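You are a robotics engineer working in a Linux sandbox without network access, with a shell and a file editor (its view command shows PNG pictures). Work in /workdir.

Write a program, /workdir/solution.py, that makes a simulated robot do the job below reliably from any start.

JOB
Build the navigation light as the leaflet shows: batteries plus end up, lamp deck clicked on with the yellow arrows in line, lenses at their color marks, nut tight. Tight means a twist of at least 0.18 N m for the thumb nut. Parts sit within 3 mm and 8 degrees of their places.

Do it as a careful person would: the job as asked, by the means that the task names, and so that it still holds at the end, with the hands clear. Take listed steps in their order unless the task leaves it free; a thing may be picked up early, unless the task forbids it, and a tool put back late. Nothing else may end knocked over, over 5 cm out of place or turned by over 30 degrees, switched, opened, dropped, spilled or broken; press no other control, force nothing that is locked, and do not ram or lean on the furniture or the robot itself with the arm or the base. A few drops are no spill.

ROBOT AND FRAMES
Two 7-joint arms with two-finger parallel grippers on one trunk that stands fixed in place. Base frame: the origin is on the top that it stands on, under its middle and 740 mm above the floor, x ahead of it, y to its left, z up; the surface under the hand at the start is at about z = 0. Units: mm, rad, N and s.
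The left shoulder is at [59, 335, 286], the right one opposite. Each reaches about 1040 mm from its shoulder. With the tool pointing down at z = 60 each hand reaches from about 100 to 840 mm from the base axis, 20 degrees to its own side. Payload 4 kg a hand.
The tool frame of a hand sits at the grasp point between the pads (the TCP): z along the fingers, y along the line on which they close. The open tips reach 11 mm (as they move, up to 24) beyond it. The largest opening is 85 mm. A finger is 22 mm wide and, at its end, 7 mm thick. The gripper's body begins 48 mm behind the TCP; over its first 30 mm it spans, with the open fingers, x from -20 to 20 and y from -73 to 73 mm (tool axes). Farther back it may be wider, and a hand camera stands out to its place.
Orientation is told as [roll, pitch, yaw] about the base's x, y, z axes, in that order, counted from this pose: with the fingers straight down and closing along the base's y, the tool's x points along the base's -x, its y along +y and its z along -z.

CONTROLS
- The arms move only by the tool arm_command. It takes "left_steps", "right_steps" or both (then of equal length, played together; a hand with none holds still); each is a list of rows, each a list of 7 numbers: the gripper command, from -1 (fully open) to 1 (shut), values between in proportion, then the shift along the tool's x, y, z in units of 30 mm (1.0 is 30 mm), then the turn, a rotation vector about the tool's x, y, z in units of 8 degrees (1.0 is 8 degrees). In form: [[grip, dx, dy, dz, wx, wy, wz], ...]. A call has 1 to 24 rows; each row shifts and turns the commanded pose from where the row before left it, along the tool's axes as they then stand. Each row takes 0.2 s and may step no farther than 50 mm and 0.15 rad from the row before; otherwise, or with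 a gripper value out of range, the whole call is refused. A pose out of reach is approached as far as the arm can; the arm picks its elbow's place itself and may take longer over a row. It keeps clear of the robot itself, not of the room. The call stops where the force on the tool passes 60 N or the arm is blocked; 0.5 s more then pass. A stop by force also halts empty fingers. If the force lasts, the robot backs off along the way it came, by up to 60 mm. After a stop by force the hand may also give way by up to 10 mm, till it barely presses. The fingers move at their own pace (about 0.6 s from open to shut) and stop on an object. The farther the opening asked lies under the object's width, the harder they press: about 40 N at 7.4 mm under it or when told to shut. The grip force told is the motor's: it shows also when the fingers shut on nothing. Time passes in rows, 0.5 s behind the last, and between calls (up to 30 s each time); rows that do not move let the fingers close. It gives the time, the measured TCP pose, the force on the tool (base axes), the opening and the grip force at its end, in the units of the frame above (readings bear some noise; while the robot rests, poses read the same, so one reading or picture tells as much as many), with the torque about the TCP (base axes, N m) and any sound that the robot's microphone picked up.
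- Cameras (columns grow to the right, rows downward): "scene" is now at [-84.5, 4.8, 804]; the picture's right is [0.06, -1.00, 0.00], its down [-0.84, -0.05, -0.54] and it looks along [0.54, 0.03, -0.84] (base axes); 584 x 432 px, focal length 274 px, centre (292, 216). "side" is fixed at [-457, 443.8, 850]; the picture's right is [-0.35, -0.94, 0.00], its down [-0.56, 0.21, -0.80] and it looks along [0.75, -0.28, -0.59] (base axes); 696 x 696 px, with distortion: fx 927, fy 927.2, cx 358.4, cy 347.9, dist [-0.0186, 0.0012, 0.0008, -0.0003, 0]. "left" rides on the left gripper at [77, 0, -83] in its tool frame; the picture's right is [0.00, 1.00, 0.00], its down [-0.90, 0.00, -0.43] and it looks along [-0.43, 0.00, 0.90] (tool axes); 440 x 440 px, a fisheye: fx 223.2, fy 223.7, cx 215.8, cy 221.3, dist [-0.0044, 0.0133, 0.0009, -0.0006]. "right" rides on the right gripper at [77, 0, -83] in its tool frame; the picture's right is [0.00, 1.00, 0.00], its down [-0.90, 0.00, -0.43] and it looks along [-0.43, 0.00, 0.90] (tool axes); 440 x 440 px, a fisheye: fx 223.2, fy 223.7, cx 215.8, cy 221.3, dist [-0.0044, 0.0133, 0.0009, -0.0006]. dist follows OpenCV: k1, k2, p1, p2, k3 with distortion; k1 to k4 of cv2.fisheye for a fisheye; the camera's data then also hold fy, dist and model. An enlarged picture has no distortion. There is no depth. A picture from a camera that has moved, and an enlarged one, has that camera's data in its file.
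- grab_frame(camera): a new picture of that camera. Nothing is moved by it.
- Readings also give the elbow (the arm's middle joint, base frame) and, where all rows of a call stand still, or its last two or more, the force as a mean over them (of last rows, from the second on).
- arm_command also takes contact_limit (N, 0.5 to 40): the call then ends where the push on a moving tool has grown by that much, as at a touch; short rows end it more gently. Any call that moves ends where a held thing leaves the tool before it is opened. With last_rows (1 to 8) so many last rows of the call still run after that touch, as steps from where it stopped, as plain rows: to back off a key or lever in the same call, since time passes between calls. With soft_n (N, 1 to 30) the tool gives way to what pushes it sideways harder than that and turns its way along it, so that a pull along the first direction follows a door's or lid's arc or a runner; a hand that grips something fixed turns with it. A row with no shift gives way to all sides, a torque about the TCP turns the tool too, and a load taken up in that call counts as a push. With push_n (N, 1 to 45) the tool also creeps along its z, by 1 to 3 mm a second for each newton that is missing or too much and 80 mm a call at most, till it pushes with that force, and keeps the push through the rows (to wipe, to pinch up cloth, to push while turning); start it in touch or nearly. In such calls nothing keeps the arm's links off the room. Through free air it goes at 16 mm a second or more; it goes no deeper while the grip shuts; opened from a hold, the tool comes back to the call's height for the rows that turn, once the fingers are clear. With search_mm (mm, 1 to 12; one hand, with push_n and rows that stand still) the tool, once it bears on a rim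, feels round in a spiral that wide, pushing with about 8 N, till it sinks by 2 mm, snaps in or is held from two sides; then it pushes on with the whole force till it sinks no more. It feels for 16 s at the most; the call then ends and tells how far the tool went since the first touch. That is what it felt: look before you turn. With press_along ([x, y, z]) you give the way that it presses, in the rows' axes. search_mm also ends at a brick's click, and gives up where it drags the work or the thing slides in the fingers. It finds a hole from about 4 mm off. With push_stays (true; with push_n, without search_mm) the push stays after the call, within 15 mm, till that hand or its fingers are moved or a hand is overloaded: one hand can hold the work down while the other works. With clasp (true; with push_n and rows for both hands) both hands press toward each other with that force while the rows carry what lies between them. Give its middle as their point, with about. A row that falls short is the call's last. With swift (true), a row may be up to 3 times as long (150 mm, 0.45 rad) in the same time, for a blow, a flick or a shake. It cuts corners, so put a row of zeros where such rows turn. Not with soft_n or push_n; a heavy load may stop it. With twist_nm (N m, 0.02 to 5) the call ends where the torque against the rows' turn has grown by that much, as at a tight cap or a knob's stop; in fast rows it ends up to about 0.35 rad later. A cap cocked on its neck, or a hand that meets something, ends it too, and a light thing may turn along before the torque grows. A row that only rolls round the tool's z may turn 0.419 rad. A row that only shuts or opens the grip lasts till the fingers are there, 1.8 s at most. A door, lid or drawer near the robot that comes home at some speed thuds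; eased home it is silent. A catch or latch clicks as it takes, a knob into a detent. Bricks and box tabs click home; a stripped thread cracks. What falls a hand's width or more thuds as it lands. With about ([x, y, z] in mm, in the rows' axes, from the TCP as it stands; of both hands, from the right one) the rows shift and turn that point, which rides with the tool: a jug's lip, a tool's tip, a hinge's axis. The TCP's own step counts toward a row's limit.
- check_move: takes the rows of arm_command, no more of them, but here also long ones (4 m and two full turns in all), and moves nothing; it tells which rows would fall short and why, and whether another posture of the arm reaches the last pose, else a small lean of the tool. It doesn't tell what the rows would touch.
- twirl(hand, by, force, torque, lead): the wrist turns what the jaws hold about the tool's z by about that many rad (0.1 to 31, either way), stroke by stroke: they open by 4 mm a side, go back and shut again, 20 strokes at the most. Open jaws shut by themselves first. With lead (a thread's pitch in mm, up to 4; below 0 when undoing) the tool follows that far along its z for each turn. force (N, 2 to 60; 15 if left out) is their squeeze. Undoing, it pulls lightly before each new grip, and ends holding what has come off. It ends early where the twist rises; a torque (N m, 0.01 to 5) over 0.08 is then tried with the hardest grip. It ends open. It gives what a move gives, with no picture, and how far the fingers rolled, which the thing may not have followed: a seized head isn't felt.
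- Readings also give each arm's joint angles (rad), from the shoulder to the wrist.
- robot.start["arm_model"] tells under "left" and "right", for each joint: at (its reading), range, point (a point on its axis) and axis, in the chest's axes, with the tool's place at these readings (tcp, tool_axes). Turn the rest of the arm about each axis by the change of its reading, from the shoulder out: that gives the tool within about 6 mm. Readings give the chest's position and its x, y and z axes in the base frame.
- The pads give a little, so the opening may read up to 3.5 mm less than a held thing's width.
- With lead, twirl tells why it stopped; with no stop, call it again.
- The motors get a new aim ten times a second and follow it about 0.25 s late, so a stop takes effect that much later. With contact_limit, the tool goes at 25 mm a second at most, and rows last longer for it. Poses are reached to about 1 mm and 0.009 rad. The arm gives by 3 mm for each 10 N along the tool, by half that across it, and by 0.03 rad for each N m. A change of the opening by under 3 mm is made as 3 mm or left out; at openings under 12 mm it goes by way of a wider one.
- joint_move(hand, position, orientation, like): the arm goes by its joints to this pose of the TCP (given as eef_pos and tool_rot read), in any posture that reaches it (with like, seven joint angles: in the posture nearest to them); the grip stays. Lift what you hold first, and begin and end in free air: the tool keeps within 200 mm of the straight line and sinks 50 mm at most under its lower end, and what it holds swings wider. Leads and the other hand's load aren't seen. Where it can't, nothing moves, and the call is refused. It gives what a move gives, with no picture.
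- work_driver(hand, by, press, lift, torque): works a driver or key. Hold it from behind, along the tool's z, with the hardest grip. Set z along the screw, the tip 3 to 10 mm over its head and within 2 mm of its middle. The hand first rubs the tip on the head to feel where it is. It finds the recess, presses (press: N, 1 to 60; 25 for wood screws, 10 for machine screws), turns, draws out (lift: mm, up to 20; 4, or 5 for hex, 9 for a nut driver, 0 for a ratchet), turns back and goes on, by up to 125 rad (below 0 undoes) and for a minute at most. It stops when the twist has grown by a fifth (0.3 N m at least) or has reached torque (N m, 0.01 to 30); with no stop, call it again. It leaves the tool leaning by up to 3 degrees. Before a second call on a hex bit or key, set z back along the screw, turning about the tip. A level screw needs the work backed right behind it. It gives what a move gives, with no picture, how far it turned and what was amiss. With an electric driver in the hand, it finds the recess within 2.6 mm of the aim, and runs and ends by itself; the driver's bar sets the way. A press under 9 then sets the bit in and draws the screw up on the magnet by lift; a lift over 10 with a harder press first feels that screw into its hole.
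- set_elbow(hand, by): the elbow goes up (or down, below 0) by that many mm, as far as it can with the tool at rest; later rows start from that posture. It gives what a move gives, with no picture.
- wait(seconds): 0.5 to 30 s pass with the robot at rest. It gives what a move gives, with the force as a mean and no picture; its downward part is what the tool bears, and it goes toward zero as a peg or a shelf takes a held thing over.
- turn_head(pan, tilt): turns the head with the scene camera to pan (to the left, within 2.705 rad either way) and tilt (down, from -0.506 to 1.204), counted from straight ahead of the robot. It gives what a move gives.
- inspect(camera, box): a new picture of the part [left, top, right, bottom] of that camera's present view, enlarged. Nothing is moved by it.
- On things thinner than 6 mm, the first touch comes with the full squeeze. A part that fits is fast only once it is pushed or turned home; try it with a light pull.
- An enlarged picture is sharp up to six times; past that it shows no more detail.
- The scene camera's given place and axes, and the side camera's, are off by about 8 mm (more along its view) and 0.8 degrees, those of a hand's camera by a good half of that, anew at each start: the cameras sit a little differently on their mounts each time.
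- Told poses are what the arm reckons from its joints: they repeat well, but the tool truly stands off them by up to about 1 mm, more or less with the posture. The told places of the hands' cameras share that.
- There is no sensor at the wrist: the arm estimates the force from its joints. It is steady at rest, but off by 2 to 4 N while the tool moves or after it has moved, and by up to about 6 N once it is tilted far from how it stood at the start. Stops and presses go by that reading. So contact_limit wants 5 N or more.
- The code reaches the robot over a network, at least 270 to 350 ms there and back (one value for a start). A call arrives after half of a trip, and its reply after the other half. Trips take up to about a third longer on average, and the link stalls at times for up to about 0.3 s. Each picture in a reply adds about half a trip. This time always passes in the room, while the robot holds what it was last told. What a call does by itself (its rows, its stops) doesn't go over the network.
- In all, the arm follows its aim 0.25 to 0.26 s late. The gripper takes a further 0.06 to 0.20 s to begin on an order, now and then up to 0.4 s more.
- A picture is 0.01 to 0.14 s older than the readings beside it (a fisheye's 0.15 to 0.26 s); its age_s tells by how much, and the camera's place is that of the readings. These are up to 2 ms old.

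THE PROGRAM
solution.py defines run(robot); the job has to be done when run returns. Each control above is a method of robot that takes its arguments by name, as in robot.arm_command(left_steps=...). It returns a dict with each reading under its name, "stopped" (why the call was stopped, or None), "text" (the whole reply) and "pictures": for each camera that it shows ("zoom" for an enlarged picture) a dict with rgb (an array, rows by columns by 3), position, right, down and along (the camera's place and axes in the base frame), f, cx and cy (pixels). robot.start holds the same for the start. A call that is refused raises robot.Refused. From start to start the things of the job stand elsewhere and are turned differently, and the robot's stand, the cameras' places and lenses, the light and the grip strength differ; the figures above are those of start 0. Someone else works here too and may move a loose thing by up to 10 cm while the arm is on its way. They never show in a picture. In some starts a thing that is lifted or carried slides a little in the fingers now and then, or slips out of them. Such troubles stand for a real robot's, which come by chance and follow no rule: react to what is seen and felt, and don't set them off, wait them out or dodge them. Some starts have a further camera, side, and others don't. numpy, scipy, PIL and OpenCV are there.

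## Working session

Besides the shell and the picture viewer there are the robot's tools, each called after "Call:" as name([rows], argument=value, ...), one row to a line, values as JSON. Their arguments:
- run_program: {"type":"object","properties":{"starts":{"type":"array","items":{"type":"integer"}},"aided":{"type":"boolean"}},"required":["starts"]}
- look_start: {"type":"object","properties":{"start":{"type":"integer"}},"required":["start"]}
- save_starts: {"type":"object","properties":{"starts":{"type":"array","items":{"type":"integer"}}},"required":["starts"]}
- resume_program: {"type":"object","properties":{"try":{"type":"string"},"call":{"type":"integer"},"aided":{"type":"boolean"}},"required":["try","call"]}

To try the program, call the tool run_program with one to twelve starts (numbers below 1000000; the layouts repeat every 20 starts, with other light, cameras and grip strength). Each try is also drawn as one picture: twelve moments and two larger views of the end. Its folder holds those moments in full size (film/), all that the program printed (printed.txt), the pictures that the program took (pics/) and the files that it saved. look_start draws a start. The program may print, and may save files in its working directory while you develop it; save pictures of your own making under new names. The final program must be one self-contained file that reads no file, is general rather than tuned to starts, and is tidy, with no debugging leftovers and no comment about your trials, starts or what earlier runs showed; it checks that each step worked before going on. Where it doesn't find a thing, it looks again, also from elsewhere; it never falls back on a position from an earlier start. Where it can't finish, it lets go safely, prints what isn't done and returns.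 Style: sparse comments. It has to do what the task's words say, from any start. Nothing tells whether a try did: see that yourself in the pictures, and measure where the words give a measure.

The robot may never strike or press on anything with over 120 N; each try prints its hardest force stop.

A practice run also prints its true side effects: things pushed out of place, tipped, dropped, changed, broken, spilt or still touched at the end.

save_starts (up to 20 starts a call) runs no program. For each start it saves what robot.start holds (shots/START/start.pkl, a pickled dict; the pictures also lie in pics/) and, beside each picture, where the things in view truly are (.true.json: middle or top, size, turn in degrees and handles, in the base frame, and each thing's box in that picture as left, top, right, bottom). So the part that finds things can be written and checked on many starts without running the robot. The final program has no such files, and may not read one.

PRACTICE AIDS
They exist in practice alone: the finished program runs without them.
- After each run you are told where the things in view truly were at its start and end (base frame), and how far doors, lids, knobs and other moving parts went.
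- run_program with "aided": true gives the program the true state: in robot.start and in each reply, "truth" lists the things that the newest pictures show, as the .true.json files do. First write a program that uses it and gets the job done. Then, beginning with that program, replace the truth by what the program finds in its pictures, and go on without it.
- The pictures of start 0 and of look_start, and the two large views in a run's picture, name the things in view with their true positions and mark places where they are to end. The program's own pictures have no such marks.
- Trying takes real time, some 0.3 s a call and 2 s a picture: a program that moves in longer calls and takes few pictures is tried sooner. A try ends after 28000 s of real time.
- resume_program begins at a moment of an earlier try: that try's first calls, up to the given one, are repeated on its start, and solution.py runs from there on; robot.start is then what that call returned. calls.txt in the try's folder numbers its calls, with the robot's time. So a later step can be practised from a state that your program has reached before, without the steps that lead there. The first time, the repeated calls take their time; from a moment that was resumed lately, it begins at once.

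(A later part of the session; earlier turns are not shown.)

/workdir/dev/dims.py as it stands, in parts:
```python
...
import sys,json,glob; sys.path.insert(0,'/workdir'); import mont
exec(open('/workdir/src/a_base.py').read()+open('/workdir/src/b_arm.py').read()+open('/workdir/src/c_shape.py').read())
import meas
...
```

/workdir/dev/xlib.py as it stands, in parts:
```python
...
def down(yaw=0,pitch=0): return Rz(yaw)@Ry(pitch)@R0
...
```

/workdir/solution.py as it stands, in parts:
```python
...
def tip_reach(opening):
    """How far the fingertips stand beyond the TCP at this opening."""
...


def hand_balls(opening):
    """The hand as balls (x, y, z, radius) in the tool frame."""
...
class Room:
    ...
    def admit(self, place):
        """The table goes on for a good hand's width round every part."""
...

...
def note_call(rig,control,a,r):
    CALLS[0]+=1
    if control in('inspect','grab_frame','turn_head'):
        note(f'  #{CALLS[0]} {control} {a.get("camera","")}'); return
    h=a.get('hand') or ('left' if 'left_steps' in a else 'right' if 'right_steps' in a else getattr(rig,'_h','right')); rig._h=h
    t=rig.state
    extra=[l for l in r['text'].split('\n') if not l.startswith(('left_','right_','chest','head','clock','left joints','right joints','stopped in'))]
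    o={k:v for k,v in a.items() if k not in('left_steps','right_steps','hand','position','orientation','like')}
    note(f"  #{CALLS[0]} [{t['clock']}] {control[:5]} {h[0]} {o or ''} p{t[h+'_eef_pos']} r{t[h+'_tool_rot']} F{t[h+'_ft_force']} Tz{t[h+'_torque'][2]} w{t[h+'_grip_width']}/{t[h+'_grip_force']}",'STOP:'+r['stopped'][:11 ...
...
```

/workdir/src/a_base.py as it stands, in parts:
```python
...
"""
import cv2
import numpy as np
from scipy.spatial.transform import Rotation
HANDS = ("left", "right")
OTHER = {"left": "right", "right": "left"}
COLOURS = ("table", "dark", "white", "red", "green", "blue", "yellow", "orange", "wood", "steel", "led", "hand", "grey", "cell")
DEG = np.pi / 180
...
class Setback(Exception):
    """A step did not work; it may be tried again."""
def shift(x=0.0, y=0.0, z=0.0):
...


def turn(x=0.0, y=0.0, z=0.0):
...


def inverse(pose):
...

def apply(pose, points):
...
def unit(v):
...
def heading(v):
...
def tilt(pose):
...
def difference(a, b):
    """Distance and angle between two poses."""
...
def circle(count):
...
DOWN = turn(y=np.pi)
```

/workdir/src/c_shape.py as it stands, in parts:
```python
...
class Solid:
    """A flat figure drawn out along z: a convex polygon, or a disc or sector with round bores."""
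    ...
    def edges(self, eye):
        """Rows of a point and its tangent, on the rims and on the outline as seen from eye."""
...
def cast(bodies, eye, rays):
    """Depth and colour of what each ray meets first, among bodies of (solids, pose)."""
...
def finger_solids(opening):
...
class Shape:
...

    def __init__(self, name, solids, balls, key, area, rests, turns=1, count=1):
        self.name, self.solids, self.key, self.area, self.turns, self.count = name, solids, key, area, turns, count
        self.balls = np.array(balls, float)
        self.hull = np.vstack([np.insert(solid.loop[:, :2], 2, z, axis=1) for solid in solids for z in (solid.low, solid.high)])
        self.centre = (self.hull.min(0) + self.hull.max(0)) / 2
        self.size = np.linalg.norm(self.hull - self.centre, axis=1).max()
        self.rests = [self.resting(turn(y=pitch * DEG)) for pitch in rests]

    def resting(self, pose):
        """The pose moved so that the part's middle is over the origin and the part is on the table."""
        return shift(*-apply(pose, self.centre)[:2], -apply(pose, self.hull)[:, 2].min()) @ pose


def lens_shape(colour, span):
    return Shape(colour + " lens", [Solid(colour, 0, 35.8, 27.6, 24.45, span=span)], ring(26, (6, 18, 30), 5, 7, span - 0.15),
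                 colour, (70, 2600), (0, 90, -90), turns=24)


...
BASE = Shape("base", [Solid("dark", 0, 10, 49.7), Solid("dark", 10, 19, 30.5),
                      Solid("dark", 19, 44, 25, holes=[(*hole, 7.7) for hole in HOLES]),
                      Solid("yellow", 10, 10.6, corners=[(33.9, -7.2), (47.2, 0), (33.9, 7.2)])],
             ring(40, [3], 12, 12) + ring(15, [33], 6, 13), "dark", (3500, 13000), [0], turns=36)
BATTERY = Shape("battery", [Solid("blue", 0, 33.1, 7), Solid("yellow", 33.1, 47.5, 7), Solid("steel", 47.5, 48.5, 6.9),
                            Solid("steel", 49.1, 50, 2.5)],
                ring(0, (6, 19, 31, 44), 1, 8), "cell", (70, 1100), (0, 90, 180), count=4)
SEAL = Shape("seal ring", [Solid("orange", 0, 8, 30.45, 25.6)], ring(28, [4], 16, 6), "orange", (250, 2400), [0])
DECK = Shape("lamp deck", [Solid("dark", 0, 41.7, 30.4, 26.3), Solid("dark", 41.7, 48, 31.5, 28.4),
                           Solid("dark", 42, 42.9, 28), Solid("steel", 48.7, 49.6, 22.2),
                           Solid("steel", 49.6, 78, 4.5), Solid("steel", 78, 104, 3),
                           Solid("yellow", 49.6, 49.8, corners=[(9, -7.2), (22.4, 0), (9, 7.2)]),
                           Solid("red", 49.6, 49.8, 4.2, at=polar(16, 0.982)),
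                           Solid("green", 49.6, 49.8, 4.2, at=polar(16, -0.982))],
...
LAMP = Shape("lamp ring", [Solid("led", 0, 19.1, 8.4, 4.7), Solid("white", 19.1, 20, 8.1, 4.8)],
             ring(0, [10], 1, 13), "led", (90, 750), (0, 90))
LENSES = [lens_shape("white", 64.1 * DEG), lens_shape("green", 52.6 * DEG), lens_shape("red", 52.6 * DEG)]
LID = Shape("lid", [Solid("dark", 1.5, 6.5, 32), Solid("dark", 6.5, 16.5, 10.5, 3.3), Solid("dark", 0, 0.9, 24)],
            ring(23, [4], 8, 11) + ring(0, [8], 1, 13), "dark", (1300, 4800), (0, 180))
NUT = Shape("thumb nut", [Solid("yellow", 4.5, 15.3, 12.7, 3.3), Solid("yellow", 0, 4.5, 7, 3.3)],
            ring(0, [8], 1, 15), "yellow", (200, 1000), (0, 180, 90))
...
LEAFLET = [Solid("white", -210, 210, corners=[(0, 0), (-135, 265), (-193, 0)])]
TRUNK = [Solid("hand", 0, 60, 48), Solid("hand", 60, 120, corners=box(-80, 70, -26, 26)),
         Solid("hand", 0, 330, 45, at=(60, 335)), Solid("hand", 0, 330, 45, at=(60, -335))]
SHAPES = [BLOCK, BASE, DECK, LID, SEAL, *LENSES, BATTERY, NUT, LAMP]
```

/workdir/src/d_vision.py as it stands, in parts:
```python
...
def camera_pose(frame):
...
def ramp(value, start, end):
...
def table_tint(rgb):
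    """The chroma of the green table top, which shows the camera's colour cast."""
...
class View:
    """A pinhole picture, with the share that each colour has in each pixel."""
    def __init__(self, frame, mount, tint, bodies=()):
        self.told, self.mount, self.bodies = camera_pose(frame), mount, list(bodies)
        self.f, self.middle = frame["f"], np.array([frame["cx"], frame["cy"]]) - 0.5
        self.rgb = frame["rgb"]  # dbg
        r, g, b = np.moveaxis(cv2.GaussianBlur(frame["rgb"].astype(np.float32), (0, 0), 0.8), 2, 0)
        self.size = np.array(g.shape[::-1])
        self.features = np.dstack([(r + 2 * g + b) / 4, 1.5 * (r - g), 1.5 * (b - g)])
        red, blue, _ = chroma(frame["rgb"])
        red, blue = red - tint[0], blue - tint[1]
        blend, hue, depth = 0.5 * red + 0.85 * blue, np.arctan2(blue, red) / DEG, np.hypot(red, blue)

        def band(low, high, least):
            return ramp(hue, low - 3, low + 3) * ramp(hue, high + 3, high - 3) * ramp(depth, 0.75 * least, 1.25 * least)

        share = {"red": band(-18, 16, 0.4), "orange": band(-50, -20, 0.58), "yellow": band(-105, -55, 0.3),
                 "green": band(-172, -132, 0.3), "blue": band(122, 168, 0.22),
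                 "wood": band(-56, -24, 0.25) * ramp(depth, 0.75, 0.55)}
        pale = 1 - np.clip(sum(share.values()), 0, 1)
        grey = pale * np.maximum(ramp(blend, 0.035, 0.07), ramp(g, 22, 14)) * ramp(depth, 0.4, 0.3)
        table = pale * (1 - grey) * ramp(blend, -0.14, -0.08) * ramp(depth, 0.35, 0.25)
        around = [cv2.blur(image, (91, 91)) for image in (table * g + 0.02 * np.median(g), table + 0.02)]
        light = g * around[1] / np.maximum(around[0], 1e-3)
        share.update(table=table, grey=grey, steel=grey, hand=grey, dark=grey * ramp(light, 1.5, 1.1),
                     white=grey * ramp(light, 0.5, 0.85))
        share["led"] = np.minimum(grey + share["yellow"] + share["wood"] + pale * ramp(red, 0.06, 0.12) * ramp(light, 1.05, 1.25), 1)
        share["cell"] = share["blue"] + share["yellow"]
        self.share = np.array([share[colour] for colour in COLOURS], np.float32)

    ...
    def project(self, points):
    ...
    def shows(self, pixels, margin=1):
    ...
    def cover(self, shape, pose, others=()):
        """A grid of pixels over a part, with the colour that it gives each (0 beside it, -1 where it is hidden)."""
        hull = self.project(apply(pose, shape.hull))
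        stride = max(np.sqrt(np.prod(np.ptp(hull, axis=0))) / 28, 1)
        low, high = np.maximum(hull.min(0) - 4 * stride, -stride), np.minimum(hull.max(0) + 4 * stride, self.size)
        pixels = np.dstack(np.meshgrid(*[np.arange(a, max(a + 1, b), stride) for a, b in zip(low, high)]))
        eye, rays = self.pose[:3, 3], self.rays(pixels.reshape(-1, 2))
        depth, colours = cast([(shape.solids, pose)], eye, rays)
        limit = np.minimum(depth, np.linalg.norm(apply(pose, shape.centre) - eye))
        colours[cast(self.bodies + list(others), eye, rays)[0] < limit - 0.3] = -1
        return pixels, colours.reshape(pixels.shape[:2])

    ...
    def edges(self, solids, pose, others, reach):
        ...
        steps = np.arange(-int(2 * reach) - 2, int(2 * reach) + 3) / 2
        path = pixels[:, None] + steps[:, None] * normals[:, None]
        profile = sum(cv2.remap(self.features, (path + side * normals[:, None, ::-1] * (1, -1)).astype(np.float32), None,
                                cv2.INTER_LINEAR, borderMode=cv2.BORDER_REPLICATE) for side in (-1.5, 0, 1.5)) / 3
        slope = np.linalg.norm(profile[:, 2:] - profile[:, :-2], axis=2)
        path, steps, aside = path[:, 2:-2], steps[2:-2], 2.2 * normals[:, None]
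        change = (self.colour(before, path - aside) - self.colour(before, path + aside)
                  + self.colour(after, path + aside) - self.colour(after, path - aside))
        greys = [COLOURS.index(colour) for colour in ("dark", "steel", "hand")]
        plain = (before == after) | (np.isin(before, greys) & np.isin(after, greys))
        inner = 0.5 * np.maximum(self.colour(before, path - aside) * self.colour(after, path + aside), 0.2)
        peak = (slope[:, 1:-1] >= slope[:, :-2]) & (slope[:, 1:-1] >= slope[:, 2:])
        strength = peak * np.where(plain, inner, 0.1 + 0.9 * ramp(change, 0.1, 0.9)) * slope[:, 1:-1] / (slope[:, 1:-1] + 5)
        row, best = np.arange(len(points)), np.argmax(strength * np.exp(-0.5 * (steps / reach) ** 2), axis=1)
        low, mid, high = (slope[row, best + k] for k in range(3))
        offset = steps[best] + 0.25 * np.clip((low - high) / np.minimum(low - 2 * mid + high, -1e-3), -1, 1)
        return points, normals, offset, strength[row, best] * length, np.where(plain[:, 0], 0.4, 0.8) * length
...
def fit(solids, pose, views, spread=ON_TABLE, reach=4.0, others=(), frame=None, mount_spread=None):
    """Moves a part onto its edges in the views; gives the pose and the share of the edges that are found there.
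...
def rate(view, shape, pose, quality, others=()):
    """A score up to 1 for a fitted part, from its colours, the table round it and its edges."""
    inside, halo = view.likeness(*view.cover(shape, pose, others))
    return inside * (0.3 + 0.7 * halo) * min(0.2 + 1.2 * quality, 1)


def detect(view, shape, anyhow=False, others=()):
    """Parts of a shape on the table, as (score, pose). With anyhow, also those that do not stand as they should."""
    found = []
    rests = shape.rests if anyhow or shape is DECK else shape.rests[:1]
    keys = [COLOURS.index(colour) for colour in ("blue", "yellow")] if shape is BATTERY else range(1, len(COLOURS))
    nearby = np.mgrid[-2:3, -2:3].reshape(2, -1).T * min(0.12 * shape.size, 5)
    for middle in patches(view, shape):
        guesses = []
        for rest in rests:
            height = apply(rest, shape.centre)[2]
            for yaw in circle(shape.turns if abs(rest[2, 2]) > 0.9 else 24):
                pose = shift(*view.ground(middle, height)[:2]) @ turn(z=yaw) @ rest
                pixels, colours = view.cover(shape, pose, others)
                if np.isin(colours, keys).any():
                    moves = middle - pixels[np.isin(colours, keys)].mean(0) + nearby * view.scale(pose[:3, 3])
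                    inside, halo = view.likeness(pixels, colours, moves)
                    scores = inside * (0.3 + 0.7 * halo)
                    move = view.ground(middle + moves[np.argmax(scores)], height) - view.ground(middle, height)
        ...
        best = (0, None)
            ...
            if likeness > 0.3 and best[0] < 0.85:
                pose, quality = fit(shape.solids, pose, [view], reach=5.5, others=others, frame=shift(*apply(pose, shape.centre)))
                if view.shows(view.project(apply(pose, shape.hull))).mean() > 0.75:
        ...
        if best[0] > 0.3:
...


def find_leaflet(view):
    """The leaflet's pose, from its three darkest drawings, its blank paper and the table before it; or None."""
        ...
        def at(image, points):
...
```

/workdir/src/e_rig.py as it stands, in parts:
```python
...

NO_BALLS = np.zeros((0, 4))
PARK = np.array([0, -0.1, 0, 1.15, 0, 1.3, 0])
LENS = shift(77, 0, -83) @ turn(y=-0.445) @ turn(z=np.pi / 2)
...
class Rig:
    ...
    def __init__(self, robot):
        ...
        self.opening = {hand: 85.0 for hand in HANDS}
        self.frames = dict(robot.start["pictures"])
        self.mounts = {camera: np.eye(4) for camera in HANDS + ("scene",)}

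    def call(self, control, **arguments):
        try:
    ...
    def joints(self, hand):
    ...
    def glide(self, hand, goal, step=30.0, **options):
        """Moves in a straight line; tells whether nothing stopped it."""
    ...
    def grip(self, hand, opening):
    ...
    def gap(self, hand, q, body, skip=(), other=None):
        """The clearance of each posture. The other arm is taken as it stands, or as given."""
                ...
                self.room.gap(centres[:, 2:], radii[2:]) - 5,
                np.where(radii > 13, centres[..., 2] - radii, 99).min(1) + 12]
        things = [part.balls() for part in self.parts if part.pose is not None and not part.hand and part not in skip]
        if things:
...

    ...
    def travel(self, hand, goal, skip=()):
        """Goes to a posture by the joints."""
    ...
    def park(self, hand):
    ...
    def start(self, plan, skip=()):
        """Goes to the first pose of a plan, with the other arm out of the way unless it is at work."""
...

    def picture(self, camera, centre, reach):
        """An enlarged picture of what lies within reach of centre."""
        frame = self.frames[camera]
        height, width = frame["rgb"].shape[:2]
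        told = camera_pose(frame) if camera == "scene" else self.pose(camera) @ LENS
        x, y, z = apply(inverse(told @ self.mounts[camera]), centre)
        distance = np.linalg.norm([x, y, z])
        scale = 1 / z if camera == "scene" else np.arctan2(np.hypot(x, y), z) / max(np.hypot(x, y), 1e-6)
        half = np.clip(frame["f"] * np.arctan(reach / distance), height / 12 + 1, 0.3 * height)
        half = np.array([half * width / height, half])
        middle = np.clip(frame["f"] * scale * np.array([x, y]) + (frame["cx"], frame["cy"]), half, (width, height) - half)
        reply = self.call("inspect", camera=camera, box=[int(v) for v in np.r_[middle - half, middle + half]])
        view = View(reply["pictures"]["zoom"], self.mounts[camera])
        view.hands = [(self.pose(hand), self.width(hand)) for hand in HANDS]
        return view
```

```bash
cd /workdir && python3 - <<'E'
s=open('src/a_base.py').read()
s=s.replace('"steel", "led", "hand", "grey", "cell")','"steel", "mirror", "led", "hand", "grey", "cell")')
s=s.replace('''import cv2
''','''import warnings

import cv2
''')
open('src/a_base.py','w').write(s)
s=open('src/d_vision.py').read()
s=s.replace('''share.update(table=table, grey=grey, steel=grey, hand=grey, dark=grey * ramp(light, 1.5, 1.1),
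                     white=grey * ramp(light, 0.5, 0.85))''','''share.update(table=table, grey=grey, steel=grey, hand=grey, mirror=grey + table, dark=grey * ramp(light, 1.5, 1.1),
                     white=grey * ramp(light, 0.5, 0.85))''')
s=s.replace('for colour in ("dark", "steel", "hand")]','for colour in ("dark", "steel", "mirror", "hand")]')
s=s.replace("cast([(shape.solids, pose)], eye, rays)","cast([(shape.shown(pose), pose)], eye, rays)").replace("fit(shape.solids, pose, [view], reach=5.5, others","fit(shape.shown(pose), pose, [view], reach=5.5, others")
s=s.replace("return inside * (0.3 + 0.7 * halo) * min(0.2 + 1.2 * quality, 1)","return shape.ease * inside * (0.3 + 0.7 * halo) * min(0.2 + 1.2 * quality, 1)")
open('src/d_vision.py','w').write(s)
s=open('src/c_shape.py').read()
s=s.replace('Solid("steel", 48.7, 49.6, 22.2)','Solid("mirror", 48.7, 49.6, 22.2)')
s=s.replace('''rests, turns=1, count=1):
        self.name, self.solids, self.key, self.area, self.turns, self.count = name, solids, key, area, turns, count
''','''rests, turns=1, count=1, ease=1.0):
        self.name, self.solids, self.key, self.area = name, solids, key, area
        self.turns, self.count, self.ease = turns, count, ease
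''').replace('''    def resting(self, pose):''','''    def shown(self, pose):
        """Its solids; without the painted marks when it lies on its side, where its roll isn't known."""
        return [solid for solid in self.solids if pose[2, 2] > 0.5 or solid.high - solid.low > 0.3]

    def resting(self, pose):''').replace("(0, 90, 180), count=4)","(0, 90, 180), count=4, ease=1.2)").replace('"led", (90, 750), (0, 90))','"led", (90, 750), (0, 90), ease=0.85)').replace("(0, 90, -90), turns=24)",'(0, 90, -90), turns=24, ease=0.9 if colour == "white" else 1.1)')
open('src/c_shape.py','w').write(s)
s=open('src/e_rig.py').read()
i=s.index('    def picture(')
s=s[:i]+'''    def picture(self, camera, centre, reach):
        """An enlarged picture of what lies within reach of centre."""
        frame = self.frames[camera]
        height, width = frame["rgb"].shape[:2]
        told = camera_pose(frame) if camera == "scene" else self.pose(camera) @ LENS
        x, y, z = apply(inverse(told @ self.mounts[camera]), centre)
        distance = np.linalg.norm([x, y, z])
        scale = 1 / z if camera == "scene" else np.arctan2(np.hypot(x, y), z) / max(np.hypot(x, y), 1e-6)
        half = np.clip(frame["f"] * np.arctan(reach / distance), height / 12 + 1, 0.36 * height)
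        half = np.array([half * width / height, half])
        middle = np.clip(frame["f"] * scale * np.array([x, y]) + (frame["cx"], frame["cy"]), half, (width, height) - half)
        reply = self.call("inspect", camera=camera, box=[int(v) for v in np.r_[middle - half, middle + half]])
        return self.view(camera, reply["pictures"]["zoom"])

    def view(self, camera, frame):
        if camera not in self.tints:
            self.tints[camera] = table_tint(frame["rgb"])
        bodies = [(TRUNK, np.eye(4))]
        if self.room.leaflet is not None:
            bodies.append((LEAFLET, self.room.leaflet @ turn(x=np.pi / 2)))
        if camera in HANDS:
            bodies.append((finger_solids(self.width(camera)), self.pose(camera)))
        view = View(frame, self.mounts[camera], self.tints[camera], bodies)
        view.tag = f"{CALLS[0]:03d}_{camera}"  # dbg
        return view
'''
s=s.replace('''for camera in HANDS + ("scene",)}
''','''for camera in HANDS + ("scene",)}
        self.tints = {}
''').replace("NO_BALLS = np.zeros((0, 4))\n","")
s=s.replace('''                np.where(radii > 13, centres[..., 2] - radii, 99).min(1) + 12]
''','''                ((centres[..., 2] - radii) * np.where(radii > 12, 2, 30))[:, :16 + len(hand_balls(0))].min(1)]
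''')
open('src/e_rig.py','w').write(s)
E
cat > src/f_bench.py <<'E'


# ---------------------------------------------------------------- keeping track of the parts

MOUNT_SPREAD = np.array([5, 5, 5, 0.012, 0.012, 0.012])


class Part:
    """A thing on the table; in a hand it has in_hand, and once it is built in, its seat on the base."""

    def __init__(self, shape):
        self.shape, self.name = shape, shape.name
        self.pose = self.hand = self.in_hand = self.seat = None

    @property
    def middle(self):
        return apply(self.pose, self.shape.centre)

    @property
    def body(self):
        return self.shape.shown(self.pose), self.pose

    def balls(self, pose=None):
        return np.c_[apply(self.pose if pose is None else pose, self.shape.balls[:, :3]), self.shape.balls[:, 3]]


class Bench(Rig):
    """The robot with its map of the table."""

    def __init__(self, robot):
        super().__init__(robot)
        self.parts = [Part(shape) for shape in SHAPES for _ in range(shape.count)]
        self.base = self.part(BASE)

    def part(self, shape):
        return next(part for part in self.parts if part.shape is shape)

    def light(self):
        return [self.base] + [part for part in self.parts if part.seat is not None]

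    def put_light(self, pose):
        for part in self.light():
            part.pose = pose if part is self.base else pose @ part.seat

    def bodies(self, view, but, within=130):
        """The parts that may hide, or stand behind, the one that is looked at."""
        return [part.body for part in self.parts if part is not but and part.pose is not None
                and np.linalg.norm(part.middle - but.middle) < within and (part.hand or part in self.light())]

    def take_stock(self, views, lost=None):
        """Enters in the map what the views show; gives the parts that were seen."""
        shapes = {part.shape for part in self.parts if not part.hand and part.seat is None} - {BASE if len(self.light()) > 1 else None}
        found = [(score, shape, pose, view) for view in views for shape in SHAPES if shape in shapes
                 for score, pose in detect(view, shape, lost is not None and shape is lost.shape)]
        seen, fixed = [], [part for part in self.parts if part.hand or (part in self.light() and BASE not in shapes)]
        for score, shape, pose, view in sorted(found, key=lambda item: -item[0]):
            eye, middle = view.pose[:3, 3], apply(pose, shape.centre)
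            free = [part for part in self.parts if part.shape is shape and part not in seen + fixed]
            outside = np.any(middle[:2] < self.room.low) or np.any(middle[:2] > self.room.high)
            if not free or score < (0.6 if outside else 0.47):
                continue
            rays = unit(apply(pose, shape.hull[::5]) * 0.7 + middle * 0.3 - eye)
            if np.isfinite(cast([part.body for part in seen + fixed], eye, rays)[0]).mean() > 0.55 or any(
                    np.linalg.norm((part.middle - middle)[:2]) < 0.4 * (part.shape.size + shape.size) for part in seen + fixed):
                continue

            def doubt(part):
                if part.pose is None:
                    return 45
                distance = np.linalg.norm(part.middle - middle)
                return distance if distance < 45 or (distance < 130 and view.shows(view.project(part.middle))) else 200 + distance

            part = min(free, key=doubt)
            if doubt(part) < 200 or score > 0.62:
                note(f"   seen {shape.name} {score:.2f} {P4(pose)} was {P4(part.pose)}") if doubt(part) > 6 else 0  # dbg
                part.pose = pose
                seen.append(part)
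                self.room.admit(middle)
        show(views[len(views) // 4], seen, "stock")  # dbg
        return seen

    def survey(self, lost=None):
        """Looks over the table from the head."""
        for hand in HANDS:
            self.park(hand)
        self.call("turn_head", pan=0.0, tilt=1.1)
        self.frames["scene"] = self.call("grab_frame", camera="scene")["pictures"]["scene"]
        self.picture("scene", (330, 0, 0), 250) if "scene" not in self.tints else None
        if self.room.leaflet is None:
            self.room.leaflet = find_leaflet(self.view("scene", self.frames["scene"]))
            note("leaflet", P4(self.room.leaflet))  # dbg
        return self.take_stock([self.picture("scene", (x, y, 0), 235) for x in (170, 540) for y in (-330, 0, 330)], lost)

    def vantage(self, hand, point, height, yaws=circle(12), leans=(0, 25 * DEG), aside=50):
        """Plans for looking down at a point."""
        options = [(yaw, side, lean) for yaw in yaws for lean in leans for side in (circle(4) if lean else [0])]
        tracks = [[shift(*point) @ turn(z=yaw + side) @ turn(y=lean) @ turn(z=-side) @ DOWN @ shift(-aside, 0, -height)]
                  for yaw, side, lean in options]
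        return self.plans(hand, tracks, np.array([1.5 * (lean - leans[0]) ** 2 / 0.19 for _, _, lean in options]))

    def look_down(self, point, height, hands=HANDS):
        """Brings a hand's camera over a point; gives that hand, or None."""
        for plan in sorted((plan for hand in hands for plan in self.vantage(hand, point, height)[:2]),
                           key=lambda plan: plan.cost + self.idle(plan.hand)):
            try:
                self.start(plan)
            except Setback:
                continue
            return plan.hand
        return None

    def idle(self, hand):
        return 0.8 * (np.abs(self.joints(OTHER[hand]) - PARK)[:6].max() > 0.15)

    def search(self, part, near=None):
        """Looks for a part: near its last place, then from the head, then all over the table."""
        note("search", part.name, near)  # dbg
        part.pose = None
        places = [(x, y, 0) for x in (250, 480, 680, 90) for y in (400, -400, 140, -140)]
        for place in [near] * (near is not None) + [None] + places:
            if place is None:
                self.survey(part)
            else:
                hand = self.look_down(np.r_[place[:2], 0], 210)
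                if hand:
                    self.take_stock([self.picture(hand, np.r_[place[:2], 0], 240)], part)
            if part.pose is not None:
                return
        raise Setback(f"the {part.name} is nowhere to be seen")

    def measure(self, part, view, least=0.5):
        """Refines the place of a part that rests on the table; tells whether the view shows it."""
        shape, others = part.shape, self.bodies(view, part)
        pose, quality = fit(shape.shown(part.pose), part.pose, [view], reach=2.7, others=others, frame=shift(*part.middle))
        best = (rate(view, shape, pose, quality, others), pose)
        if best[0] < 0.72:
            best = max([best] + [found for found in detect(view, shape, True, others)
                                 if np.linalg.norm(apply(found[1], shape.centre) - part.middle) < 30], key=lambda found: found[0])
        note(f"   measure {part.name} {best[0]:.2f} q{quality:.2f} {P4(best[1])} was {P4(part.pose)} {TRUE(self, part)}")  # dbg
        if best[0] > least:
            part.pose = best[1]
        show(view, [part], "measure", others)  # dbg
        return best[0] > least

    def calibrate(self, hand):
        """Finds how the camera sits on its hand, from several views of the bare base."""
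        views = []
        for yaw, lean, height, aside in ((0, 0, 190, 50), (80, 30, 110, 50), (170, 0, 60, 60), (260, 30, 110, 50), (310, 0, 150, 130)):
            yaws = (yaw + np.array([0, -25, 25, -50, 50])) * DEG
            plans = self.vantage(hand, self.base.middle, height, yaws, (lean * DEG, (lean + 20) * DEG), aside)
            if not plans:
                continue
            self.start(plans[0])
            if not views:
                self.take_stock([self.picture(hand, self.base.middle, 200)])
            view = self.picture(hand, self.base.middle, 68)
            if self.measure(self.base, view):
                views.append(view)
                pose = self.base.pose if len(views) == 1 else pose
        if len(views) < 3:
            return False
        pose, quality = fit(BASE.solids, pose, views, reach=12, mount_spread=MOUNT_SPREAD)
        misses = [difference(fit(BASE.solids, pose, [view], reach=2.7)[0], pose)[0] for view in views]
        note(f"calibrated {hand} q{quality:.2f} {P4(pose)} {np.round(misses, 2)} {views[0].mount[:3, 3]} {Rotation.from_matrix(views[0].mount[:3, :3]).as_rotvec() * 1000}")  # dbg
        for view in views: self.base.pose = pose; show(view, [self.base], "cal")  # dbg
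        if quality < 0.4 or max(misses) > 1.5:
            return False
        self.mounts[hand], self.base.pose = views[0].mount, pose
        return True
E
cat > src/g_hands.py <<'E'


# ---------------------------------------------------------------- picking up and putting down

STANDOFF = 85
TIGHT = np.array([0.5, 0.3, 0.5, 0.006, 0.02, 0.015])
LOOSE = np.array([5, 0.4, 5, 0.01, 0.2, 0.1])


class Grasp:
    """The tool's pose on a part: fingertips at a level, closing along y of place, leaning about their lower corner."""

    def __init__(self, level, width, lean=0, flip=False, cost=0.0, edge=7.0, place=np.eye(4)):
        self.width, self.opening, self.cost = width, min(width + 18, 84), cost + abs(lean) / 25
        corner = place @ shift(edge, 0, level + 3.5) @ turn(y=lean * DEG) @ shift(-7)
        self.pose = corner @ DOWN @ shift(z=3.5 - tip_reach(width)) @ turn(z=np.pi * flip)


def leaning(level, width, leans, **more):
    return [Grasp(level, width, lean, flip, **more) for lean in leans for flip in (False, True)]


def wall(bearing, side):
    return turn(z=bearing * DEG) @ shift(24.85) @ turn(z=side * np.pi / 2)


def building_grasps(shape):
    """The grasps in which a part is built in."""
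    if shape is DECK:
        return [Grasp(50.8, 9, cost=0.4 * (1 + np.cos(spin)), place=turn(z=spin)) for spin in circle(18)]
    if shape in LENSES:
        return [Grasp(24, 5.5, cost=abs(bearing) / 25, place=wall(bearing, side)) for bearing in (0, -20, 20) for side in (-1, 1)]
    return [Grasp(*{BASE: (23, 50), BATTERY: (36.5, 14), SEAL: (1.2, 61), LAMP: (7, 17.5), LID: (7.8, 21), NUT: (5.5, 25.5)}[shape])]


def shifting_grasps(shape):
    """The grasps in which a part is moved or turned over on the table."""
    if shape in LENSES:
        return (building_grasps(shape) + [grasp for side in (-1, 1) for grasp in leaning(20, 5.5, (18, 35), place=wall(0, side))])
    return {BASE: leaning(23, 50, (0, 15, 30)),
            BATTERY: leaning(30, 14, (0, 18, 33, 45)) + leaning(12, 14, (135,), edge=-7),
            SEAL: leaning(1.2, 61, (0, 14, 28), edge=5),
            DECK: leaning(51, 9, (0, 20)) + leaning(10, 61, (30, 42, 54, 66, 90), edge=-2),
            LAMP: leaning(2, 17.5, (0, 20, 35, 45)),
            LID: leaning(7.8, 21, (0, 15, 30), edge=5),
            NUT: leaning(2, 25.5, (0, 20, 35, 45))}[shape]


class Move:
    """A way to take a part with one hand and bring it to a goal."""

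    def __init__(self, hand, grasp, tool, pick, goal, cost):
        self.hand, self.grasp, self.tool, self.pick, self.goal, self.cost = hand, grasp, tool, pick, goal, cost


class Hands(Bench):
    """Takes parts from the table and sets them down."""

    def spins(self, part, pose, built):
        """The poses that are as good as this one."""
        if part.shape in LENSES or (part.shape is DECK and built) or part.shape is BASE and built:
            return [pose]
        return [pose @ turn(z=heading(pose[2, :2]) * (tilt(pose) > 0.5) + spin) for spin in circle(18)]

    def rise(self, part, pose):
        """How far a part is lifted to pass over the others."""
        tops = [apply(other.pose, other.shape.hull)[:, 2].max() for other in self.parts if other.pose is not None and other is not part]
        return max(max(tops) + 22 - apply(pose, part.shape.hull)[:, 2].min(), 25)

    def reachable(self, hand, tools, track, costs, opening, skip):
        usable = [i for i, tool in enumerate(tools) if tool[2, 2] < -0.25 and abs(tool[2, 1]) < 0.56]
        if not usable:
            return []
        costs = np.broadcast_to(costs, len(tools))[usable] + [3 * tools[i][2, 1] ** 2 for i in usable]
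        plans = self.plans(hand, [track(tools[i]) for i in usable], costs, opening, skip)
        for plan in plans:
            plan.index = usable[plan.index]
        return plans

    def picks(self, hand, part, grasps, built):
        """The best way to each grasp, as {grasp: (tool pose, plan)}."""
        best, rise = {}, self.rise(part, part.pose)
        for opening in {grasp.opening for grasp in grasps}:
            options = [(grasp, pose @ grasp.pose) for grasp in grasps if grasp.opening == opening
                       for pose in self.spins(part, part.pose, built)]
            for plan in self.reachable(hand, [tool for _, tool in options],
                                       lambda tool: [tool @ shift(z=-STANDOFF), tool @ shift(z=-30), tool, shift(z=rise) @ tool],
                                       [grasp.cost for grasp, _ in options], opening, [part]):
                best.setdefault(options[plan.index][0], (options[plan.index][1], plan))
        return best

    def landings(self, hand, part, options, built, costs=0.0):
        """Plans for options of (goal of the part, tool's pose on the part)."""
        rise, aside = self.rise(part, options[0][0]) if not built else self.entry(part) + 22, part.shape.size

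        def track(tool):
            if built:
                return [shift(z=rise) @ tool @ shift(-aside), shift(z=rise) @ tool, tool]
            return [shift(z=rise) @ tool, tool, tool @ shift(z=-60)]

        return self.reachable(hand, [goal @ on_part for goal, on_part in options], track, costs,
                              min(self.width(hand) if part.hand else 20, 70) + 12, [part] + self.light() * built)

    def best_move(self, part, grasps, goals, built, hands=HANDS, picks=None):
        moves = []
        for hand in hands:
            ways = picks[hand] if picks else self.picks(hand, part, grasps, built)
            options = [(pose, grasp, goal) for grasp in ways for goal in goals for pose in self.spins(part, goal, built)]
            if options:
                costs = [ways[grasp][1].cost + self.idle(hand) for _, grasp, _ in options]
                for plan in self.landings(hand, part, [(pose, grasp.pose) for pose, grasp, _ in options], built, costs)[:1]:
                    _, grasp, goal = options[plan.index]
                    moves.append(Move(hand, grasp, *ways[grasp], goal, plan.cost))
        return min(moves, key=lambda move: move.cost, default=None)

    def free_spots(self, part):
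        """Places with room round them that both arms reach well, the best first."""
        spots = np.array([(x, y, 0) for x in range(220, 560, 20) for y in range(-300, 301, 20)], float)
        balls = np.vstack([other.balls() for other in self.parts if other.pose is not None and other is not part])
        room = (np.linalg.norm(spots[:, None, :2] - balls[:, :2], axis=2) - balls[:, 3]).min(1) - part.shape.size
        room = np.minimum(room, self.room.gap(spots[:, None] + (0, 0, 60), np.zeros(1)) - 90)
        merit = np.minimum(room, 70) - 0.12 * np.linalg.norm(spots - (340, 0, 0), axis=1)
        kept = []
        for i in np.argsort(-merit):
            if room[i] > 12 and all(np.linalg.norm(spots[i] - spot) > 70 for spot in kept):
                kept.append(spots[i])
        return kept[:6]

    def shifting_move(self, part):
        """A move that leaves the part upright, or nearer to it, on a free spot."""
        picks = {hand: self.picks(hand, part, shifting_grasps(part.shape), False) for hand in HANDS}
        for rest in sorted(part.shape.rests, key=tilt):
            if tilt(rest) > tilt(part.pose) + 0.3:
                break
            moves = []
            for k, spot in enumerate(self.free_spots(part)):
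                turns = circle(12) if part.shape in LENSES or tilt(rest) > 0.5 else [0]
                move = self.best_move(part, None, [shift(*spot) @ turn(z=yaw) @ rest for yaw in turns], False, picks=picks)
                if move:
                    moves.append((move.cost + 0.4 * k, k, move))
                    if len(moves) == 2:
                        break
            if moves:
                return min(moves)[2]
        return None

    def pick(self, part, choose):
        """Looks at a part and takes it, by the move that choose gives."""
        looked = None
        for _ in range(7):
            if part.pose is None:
                self.search(part)
            move = choose()
            if move is None:
                raise Setback(f"no hand reaches the {part.name}")
            hand, standoff = move.hand, move.tool @ shift(z=-STANDOFF)
            note(f"pick {part.name} {hand} cost {move.cost:.2f} tool {P4(move.tool @ DOWN)} goal {P4(move.goal)}")  # dbg
            self.opening[hand] = move.grasp.opening
            distance, angle = difference(standoff, self.pose(hand))
            if distance < 45 and angle < 0.5 and np.abs(move.pick.postures[0] - self.joints(hand)).max() < 0.6:
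                self.glide(hand, standoff)
            else:
                self.start(move.pick)
                self.grip(hand, move.grasp.opening)
            planned, last = part.pose, part.middle
            if looked != hand:
                before = {other: other.pose for other in self.parts}
                if part not in self.take_stock([self.picture(hand, part.middle, 170)], part if tilt(part.pose) > 0.3 else None):
                    if not self.measure(part, self.picture(hand, part.middle, part.shape.size + 25)):
                        self.search(part, last)
                        continue
                looked = hand
                if any(other.pose is not None and (pose is None or np.linalg.norm((other.pose - pose)[:3, 3]) > 12)
                       for other, pose in before.items()):
                    continue
            if not self.measure(part, self.picture(hand, part.middle, part.shape.size + 14)):
                looked = None
                continue
            on_part = inverse(planned) @ move.tool
            tool = self.nearest(part, part.pose, planned, part.shape is DECK and move.grasp.width < 20) @ on_part
            distance, angle = difference(tool, move.tool)
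            if distance < 14 and angle < 0.3:
                self.take(part, hand, tool, move.grasp)
                return move
        raise Setback(f"the {part.name} does not keep its place")

    def nearest(self, part, pose, like, built):
        """Of the poses that are as good as this one, the one that is turned most like another."""
        if len(self.spins(part, pose, built)) == 1:
            return pose
        relative = pose[:3, :3].T @ like[:3, :3]
        return pose @ turn(z=np.arctan2(relative[1, 0] - relative[0, 1], relative[0, 0] + relative[1, 1]))

    def approach(self, hand, goal, back=12.0, **options):
        """Moves to a pose along the tool's z, making up for what the arm lags sideways."""
        if not self.glide(hand, goal @ shift(z=-back), step=18):
            return False
        lag = (inverse(goal) @ self.pose(hand))[:2, 3]
        return self.glide(hand, goal @ shift(*-np.clip(lag, -1, 1)), step=5, **options)

    def take(self, part, hand, tool, grasp):
        if not self.approach(hand, tool, 32, contact_limit=9):
            self.glide(hand, self.pose(hand) @ shift(z=-STANDOFF))
            raise Setback(f"the fingers met something over the {part.name}")
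        width = self.grip(hand, self.squeeze(part, grasp))
        if abs(width - grasp.width + 0.7) > 3.5:
            self.grip(hand, grasp.opening)
            self.glide(hand, self.aim[hand] @ shift(z=-STANDOFF))
            raise Setback(f"the fingers missed the {part.name}")
        part.hand, part.in_hand, part.width = hand, inverse(self.pose(hand)) @ part.pose, width
        off_centre = (inverse(self.pose(hand)) @ tool)[1, 3]
        part.in_hand = shift(y=-off_centre) @ part.in_hand
        self.glide(hand, shift(z=self.rise(part, part.pose)) @ self.aim[hand], step=20)
        self.feel(part)

    def squeeze(self, part, grasp):
        return grasp.width - 3 if part.shape is SEAL else 0.0

    def feel(self, part):
        """Makes sure that a part is still between the fingers."""
        hand = part.hand
        part.pose = self.pose(hand) @ part.in_hand
        if self.width(hand) < part.width - 2.5:
            part.hand, part.pose = None, shift(*part.middle[:2]) @ part.shape.rests[0]
            raise Setback(f"the {part.name} slipped out of the hand")

    def check_grip(self, part, view):
        """Measures how a part sits in the fingers."""
        self.feel(part)
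        hand, shape = part.hand, part.shape
        tool, others = self.pose(hand), self.bodies(view, part)
        frame = tool @ shift(z=tip_reach(self.width(hand)) - 6)
        pose, quality = fit(shape.shown(part.pose), part.pose, [view], TIGHT, 1.2, others, frame)
        loose, loose_quality = fit(shape.shown(part.pose), part.pose, [view], LOOSE, 5.5, others, frame)
        note(f"   grip {part.name} q{quality:.2f} {REL(frame, part.pose, pose)} loose q{loose_quality:.2f} {REL(frame, part.pose, loose)} {TRUE(self, part)}")  # dbg
        if loose_quality > quality + 0.1:
            pose, quality = loose, loose_quality
        part.pose, part.in_hand = pose, inverse(tool) @ pose
        show(view, [part], "grip", others)  # dbg
        return quality

    def carry(self, part, goal, built):
        """Brings a held part over its goal."""
        hand = part.hand
        options = [(pose, inverse(part.in_hand)) for pose in self.spins(part, goal, built)]
        part.hand = None
        plans = self.landings(hand, part, options, built)
        part.hand = hand
        if not plans:
            raise Setback(f"the {part.name} cannot be brought to its place")
        self.start(plans[0])
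        self.feel(part)

    def release(self, part, back=60.0):
        hand = part.hand
        self.grip(hand, min(part.width + (9 if part.shape in LENSES else 14), 85))
        part.hand, part.pose = None, self.pose(hand) @ part.in_hand
        self.glide(hand, self.aim[hand] @ shift(z=-back), step=15)

    def set_down(self, part, goal):
        hand = part.hand
        self.carry(part, goal, False)
        self.check_grip(part, self.picture(hand, part.middle, part.shape.size + 14))
        goal = self.nearest(part, goal, part.pose, False)
        tool = goal @ inverse(part.in_hand)
        self.glide(hand, shift(z=10) @ tool, step=18)
        self.glide(hand, shift(z=-0.5) @ tool, step=3, contact_limit=6)
        self.feel(part)
        self.release(part)
        part.pose = goal
E
cat > dev/dbg.py <<'E'


import time as _time
_T0=_time.time()
np.set_printoptions(precision=2,suppress=True,linewidth=200)
def note(*a):
    with open('log.txt','a') as f: print(*a,file=f)
def P4(T):
    return 'None' if T is None else '(%.1f %.1f %.1f|y%.1f t%.1f)'%(*T[:3,3],heading(T[:3,0])/DEG,tilt(T)/DEG)
def REL(frame,a,b):
    d=inverse(frame)@b@inverse(a)@frame
    return '[%.1f %.1f %.1f|%.1f %.1f %.1f]'%(*d[:3,3],*Rotation.from_matrix(d[:3,:3]).as_rotvec()/DEG)
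def TRUE(rig,part):
    tr=[t for t in rig.state.get('truth') or [] if t['name'].replace('light ','').replace(' segment','') in part.name]
    if not tr: return ''
    t=min(tr,key=lambda t:np.linalg.norm(part.middle-t['centre']))
    return f"TRUE d{np.round(part.middle-t['centre'],1)} y{t['yaw']} t{t['tilt']}"
CALLS=[0]
def note_call(rig,control,a,r):
    CALLS[0]+=1
    if control in('inspect','grab_frame','turn_head'): return
    h=a.get('hand') or ('left' if 'left_steps' in a else 'right' if 'right_steps' in a else getattr(rig,'_h','right')); rig._h=h
    t=rig.state
    extra=[l for l in r['text'].split('\n') if not l.startswith(('left_','right_','chest','head','clock','left joints','right joints','stopped in','truth'))]
    o={k:v for k,v in a.items() if k not in('left_steps','right_steps','hand','position','orientation','like')}
    note(f"  #{CALLS[0]} [{t['clock']}] {control[:5]} {h[0]} {o or ''} p{t[h+'_eef_pos']} r{t[h+'_tool_rot']} F{t[h+'_ft_force']} Tz{t[h+'_torque'][2]} w{t[h+'_grip_width']}/{t[h+'_grip_force']}",'STOP:'+r['stopped'][:110] if r['stopped'] else '',' | '.join(extra)[:400])
def show(view,parts,what,others=()):
    s=1.5
    im=cv2.resize(np.ascontiguousarray(view.rgb[...,::-1]),None,fx=s,fy=s,interpolation=cv2.INTER_CUBIC)
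    for p in parts:
        if p.pose is None: continue
        P,nr,off,st,idl=view.edges(*p.body,[o for o in others if o[1] is not p.pose],.8)
        for u,o,w in zip(view.project(P),off,st/np.maximum(idl,1e-3)):
            cv2.circle(im,tuple(int(x) for x in np.round(((u+.5)*s-.5)*8)),9,(255,255,0) if w>.4 and abs(o)<1.5 else (255,0,255),-1,cv2.LINE_AA,3)
    cv2.imwrite(f'o{view.tag}_{what}.jpg',im)
E
cat > dev/x9.py <<'E'


def run(robot):
    warnings.simplefilter('ignore')
    b=Hands(robot)
    for h in HANDS: b.glide(h,shift(z=430-b.pose(h)[2,3])@b.pose(h),step=45)
    b.survey()
    for h in HANDS: b.calibrate(h)
    base=b.base
    # side views of the base
    for h,az in (('right',-100),('right',-60),('left',120)):
        tr=[[shift(*base.middle)@turn(z=(az+d)*DEG)@turn(y=l*DEG)@turn(z=np.pi)@DOWN@shift(-20,0,-110)] for d in(0,-20,20) for l in (55,45)]
        p=b.plans(h,tr,np.array([0,1]*3))
        if p: b.start(p[0]); v=b.picture(h,base.middle,55); show(v,[base],'side')
    def under(part):
        h=part.hand; o=OTHER[h]; sg=1 if h=='left' else -1
        C=shift(340,0,300)@turn(z=sg*np.pi/2)@turn(y=70*DEG)
        p=b.plans(h,[[C@turn(z=s)@inverse(part.in_hand)] for s in circle(12)]); b.start(p[0]); b.feel(part)
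        for l in (50,85):
            tr=[[shift(*part.middle)@turn(z=-sg*(np.pi/2+d))@turn(y=l*DEG)@turn(z=s)@DOWN@shift(-50,0,-70)] for d in(0,-.3,.3) for s in circle(4)]
            p=b.plans(o,tr)
            if p: b.travel(o,p[0].postures[0]); v=b.picture(o,part.middle,part.shape.size+5); show(v,[part],'under')
        b.park(o)
    for sh in (LID,NUT,SEAL):
        part=b.part(sh); home=part.pose
        m=b.pick(part,lambda:b.best_move(part,building_grasps(sh),[home],False))
        b.check_grip(part,b.picture(m.hand,part.middle,sh.size+14))
        if sh is SEAL:
            for w in (55,50,58): b.grip(m.hand,w); b.picture(m.hand,part.middle,45)
        else: under(part)
        b.set_down(part,m.goal)
    deck=b.part(DECK)
    m=b.pick(deck,lambda:b.shifting_move(deck)); b.set_down(deck,m.goal)
    m=b.pick(base,lambda:b.best_move(base,building_grasps(BASE),[shift(*b.free_spots(base)[1])@BASE.rests[0]],False)); b.set_down(base,m.goal)
E
cat > mk.sh <<'E'
#!/bin/bash
# mk.sh [dev file]: debug build
cd /workdir; cat src/[a-g]_*.py ${2:-} dev/dbg.py $1 > solution.py; python3 -m py_compile solution.py
E
chmod +x mk.sh; ./mk.sh dev/x9.py; cd dev; python3 t1.py | grep -o "lamp deck [^;]*"
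```

```text
lamp deck 0.78 0.8 
lamp deck 0.9 0.89 
lamp deck 0.83 0.82 
lamp deck 0.76 0.79 
lamp deck 0.53 0.6 
lamp deck 0.59 0.55 
```

Call:
run_program(starts=[2], aided=true)

```text
start 2: the program crashed; ended at 119 s after 61 calls; force stops 0; side effects: none; picture: runs/011_start2/film.png
truly, at the start (base frame, mm): light base middle [284.0, 115.0, 22.0], turned -40.0 degrees; battery middle [271.0, 216.0, 25.0], turned -79.0 degrees; battery middle [543.0, 392.0, 25.0], turned -130.0 degrees; battery middle [360.0, -2.0, 25.0], turned -171.0 degrees; battery middle [255.0, -87.0, 25.0], turned 13.0 degrees; seal ring middle [444.0, -13.0, 4.0], turned 73.0 degrees; lamp ring middle [296.0, -11.0, 10.0], turned -86.0 degrees; lens segment middle [496.0, 74.0, 18.0], turned 127.0 degrees; lens segment middle [530.0, 224.0, 18.0], turned 38.0 degrees; lens segment middle [490.0, 291.0, 18.0], turned -69.0 degrees; lid middle [285.0, -175.0, 8.0], turned 19.0 degrees; lamp deck middle [167.0, -182.0, 32.0], turned -36.0 degrees; thumb nut middle [426.0, -258.0, 8.0], turned -48.0 degrees; cell block middle [420.0, 168.0, 9.0], turned -90.0 degrees; navigation light leaflet middle [651.0, -92.0, 133.0], turned -92.0 degrees
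truly, at the end (base frame, mm): light base middle [284.0, 115.0, 22.0], turned -40.0 degrees; battery middle [271.0, 216.0, 25.0], turned -79.0 degrees; battery middle [543.0, 392.0, 25.0], turned -130.0 degrees; battery middle [360.0, -2.0, 25.0], turned -171.0 degrees; battery middle [255.0, -87.0, 25.0], turned 13.0 degrees; seal ring middle [444.0, -13.0, 4.0], turned 73.0 degrees; lamp ring middle [296.0, -11.0, 10.0], turned -86.0 degrees; lens segment middle [496.0, 74.0, 18.0], turned 127.0 degrees; lens segment middle [530.0, 224.0, 18.0], turned 38.0 degrees; lens segment middle [490.0, 291.0, 18.0], turned -69.0 degrees; lid middle [285.0, -175.0, 8.0], turned 19.0 degrees; lamp deck middle [167.0, -182.0, 32.0], turned -36.0 degrees; thumb nut middle [426.0, -258.0, 8.0], turned -48.0 degrees; navigation light leaflet middle [651.0, -92.0, 133.0], turned -92.0 degrees; cell block middle [420.0, 168.0, 9.0], turned -90.0 degrees
Traceback (most recent call last):
  File "solution.py", line 1381, in run
    m=b.pick(part,lambda:b.best_move(part,building_grasps(sh),[home],False))
  File "solution.py", line 1235, in pick
    raise Setback(f"the {part.name} does not keep its place")
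<run_path>.Setback: the lid does not keep its place
```

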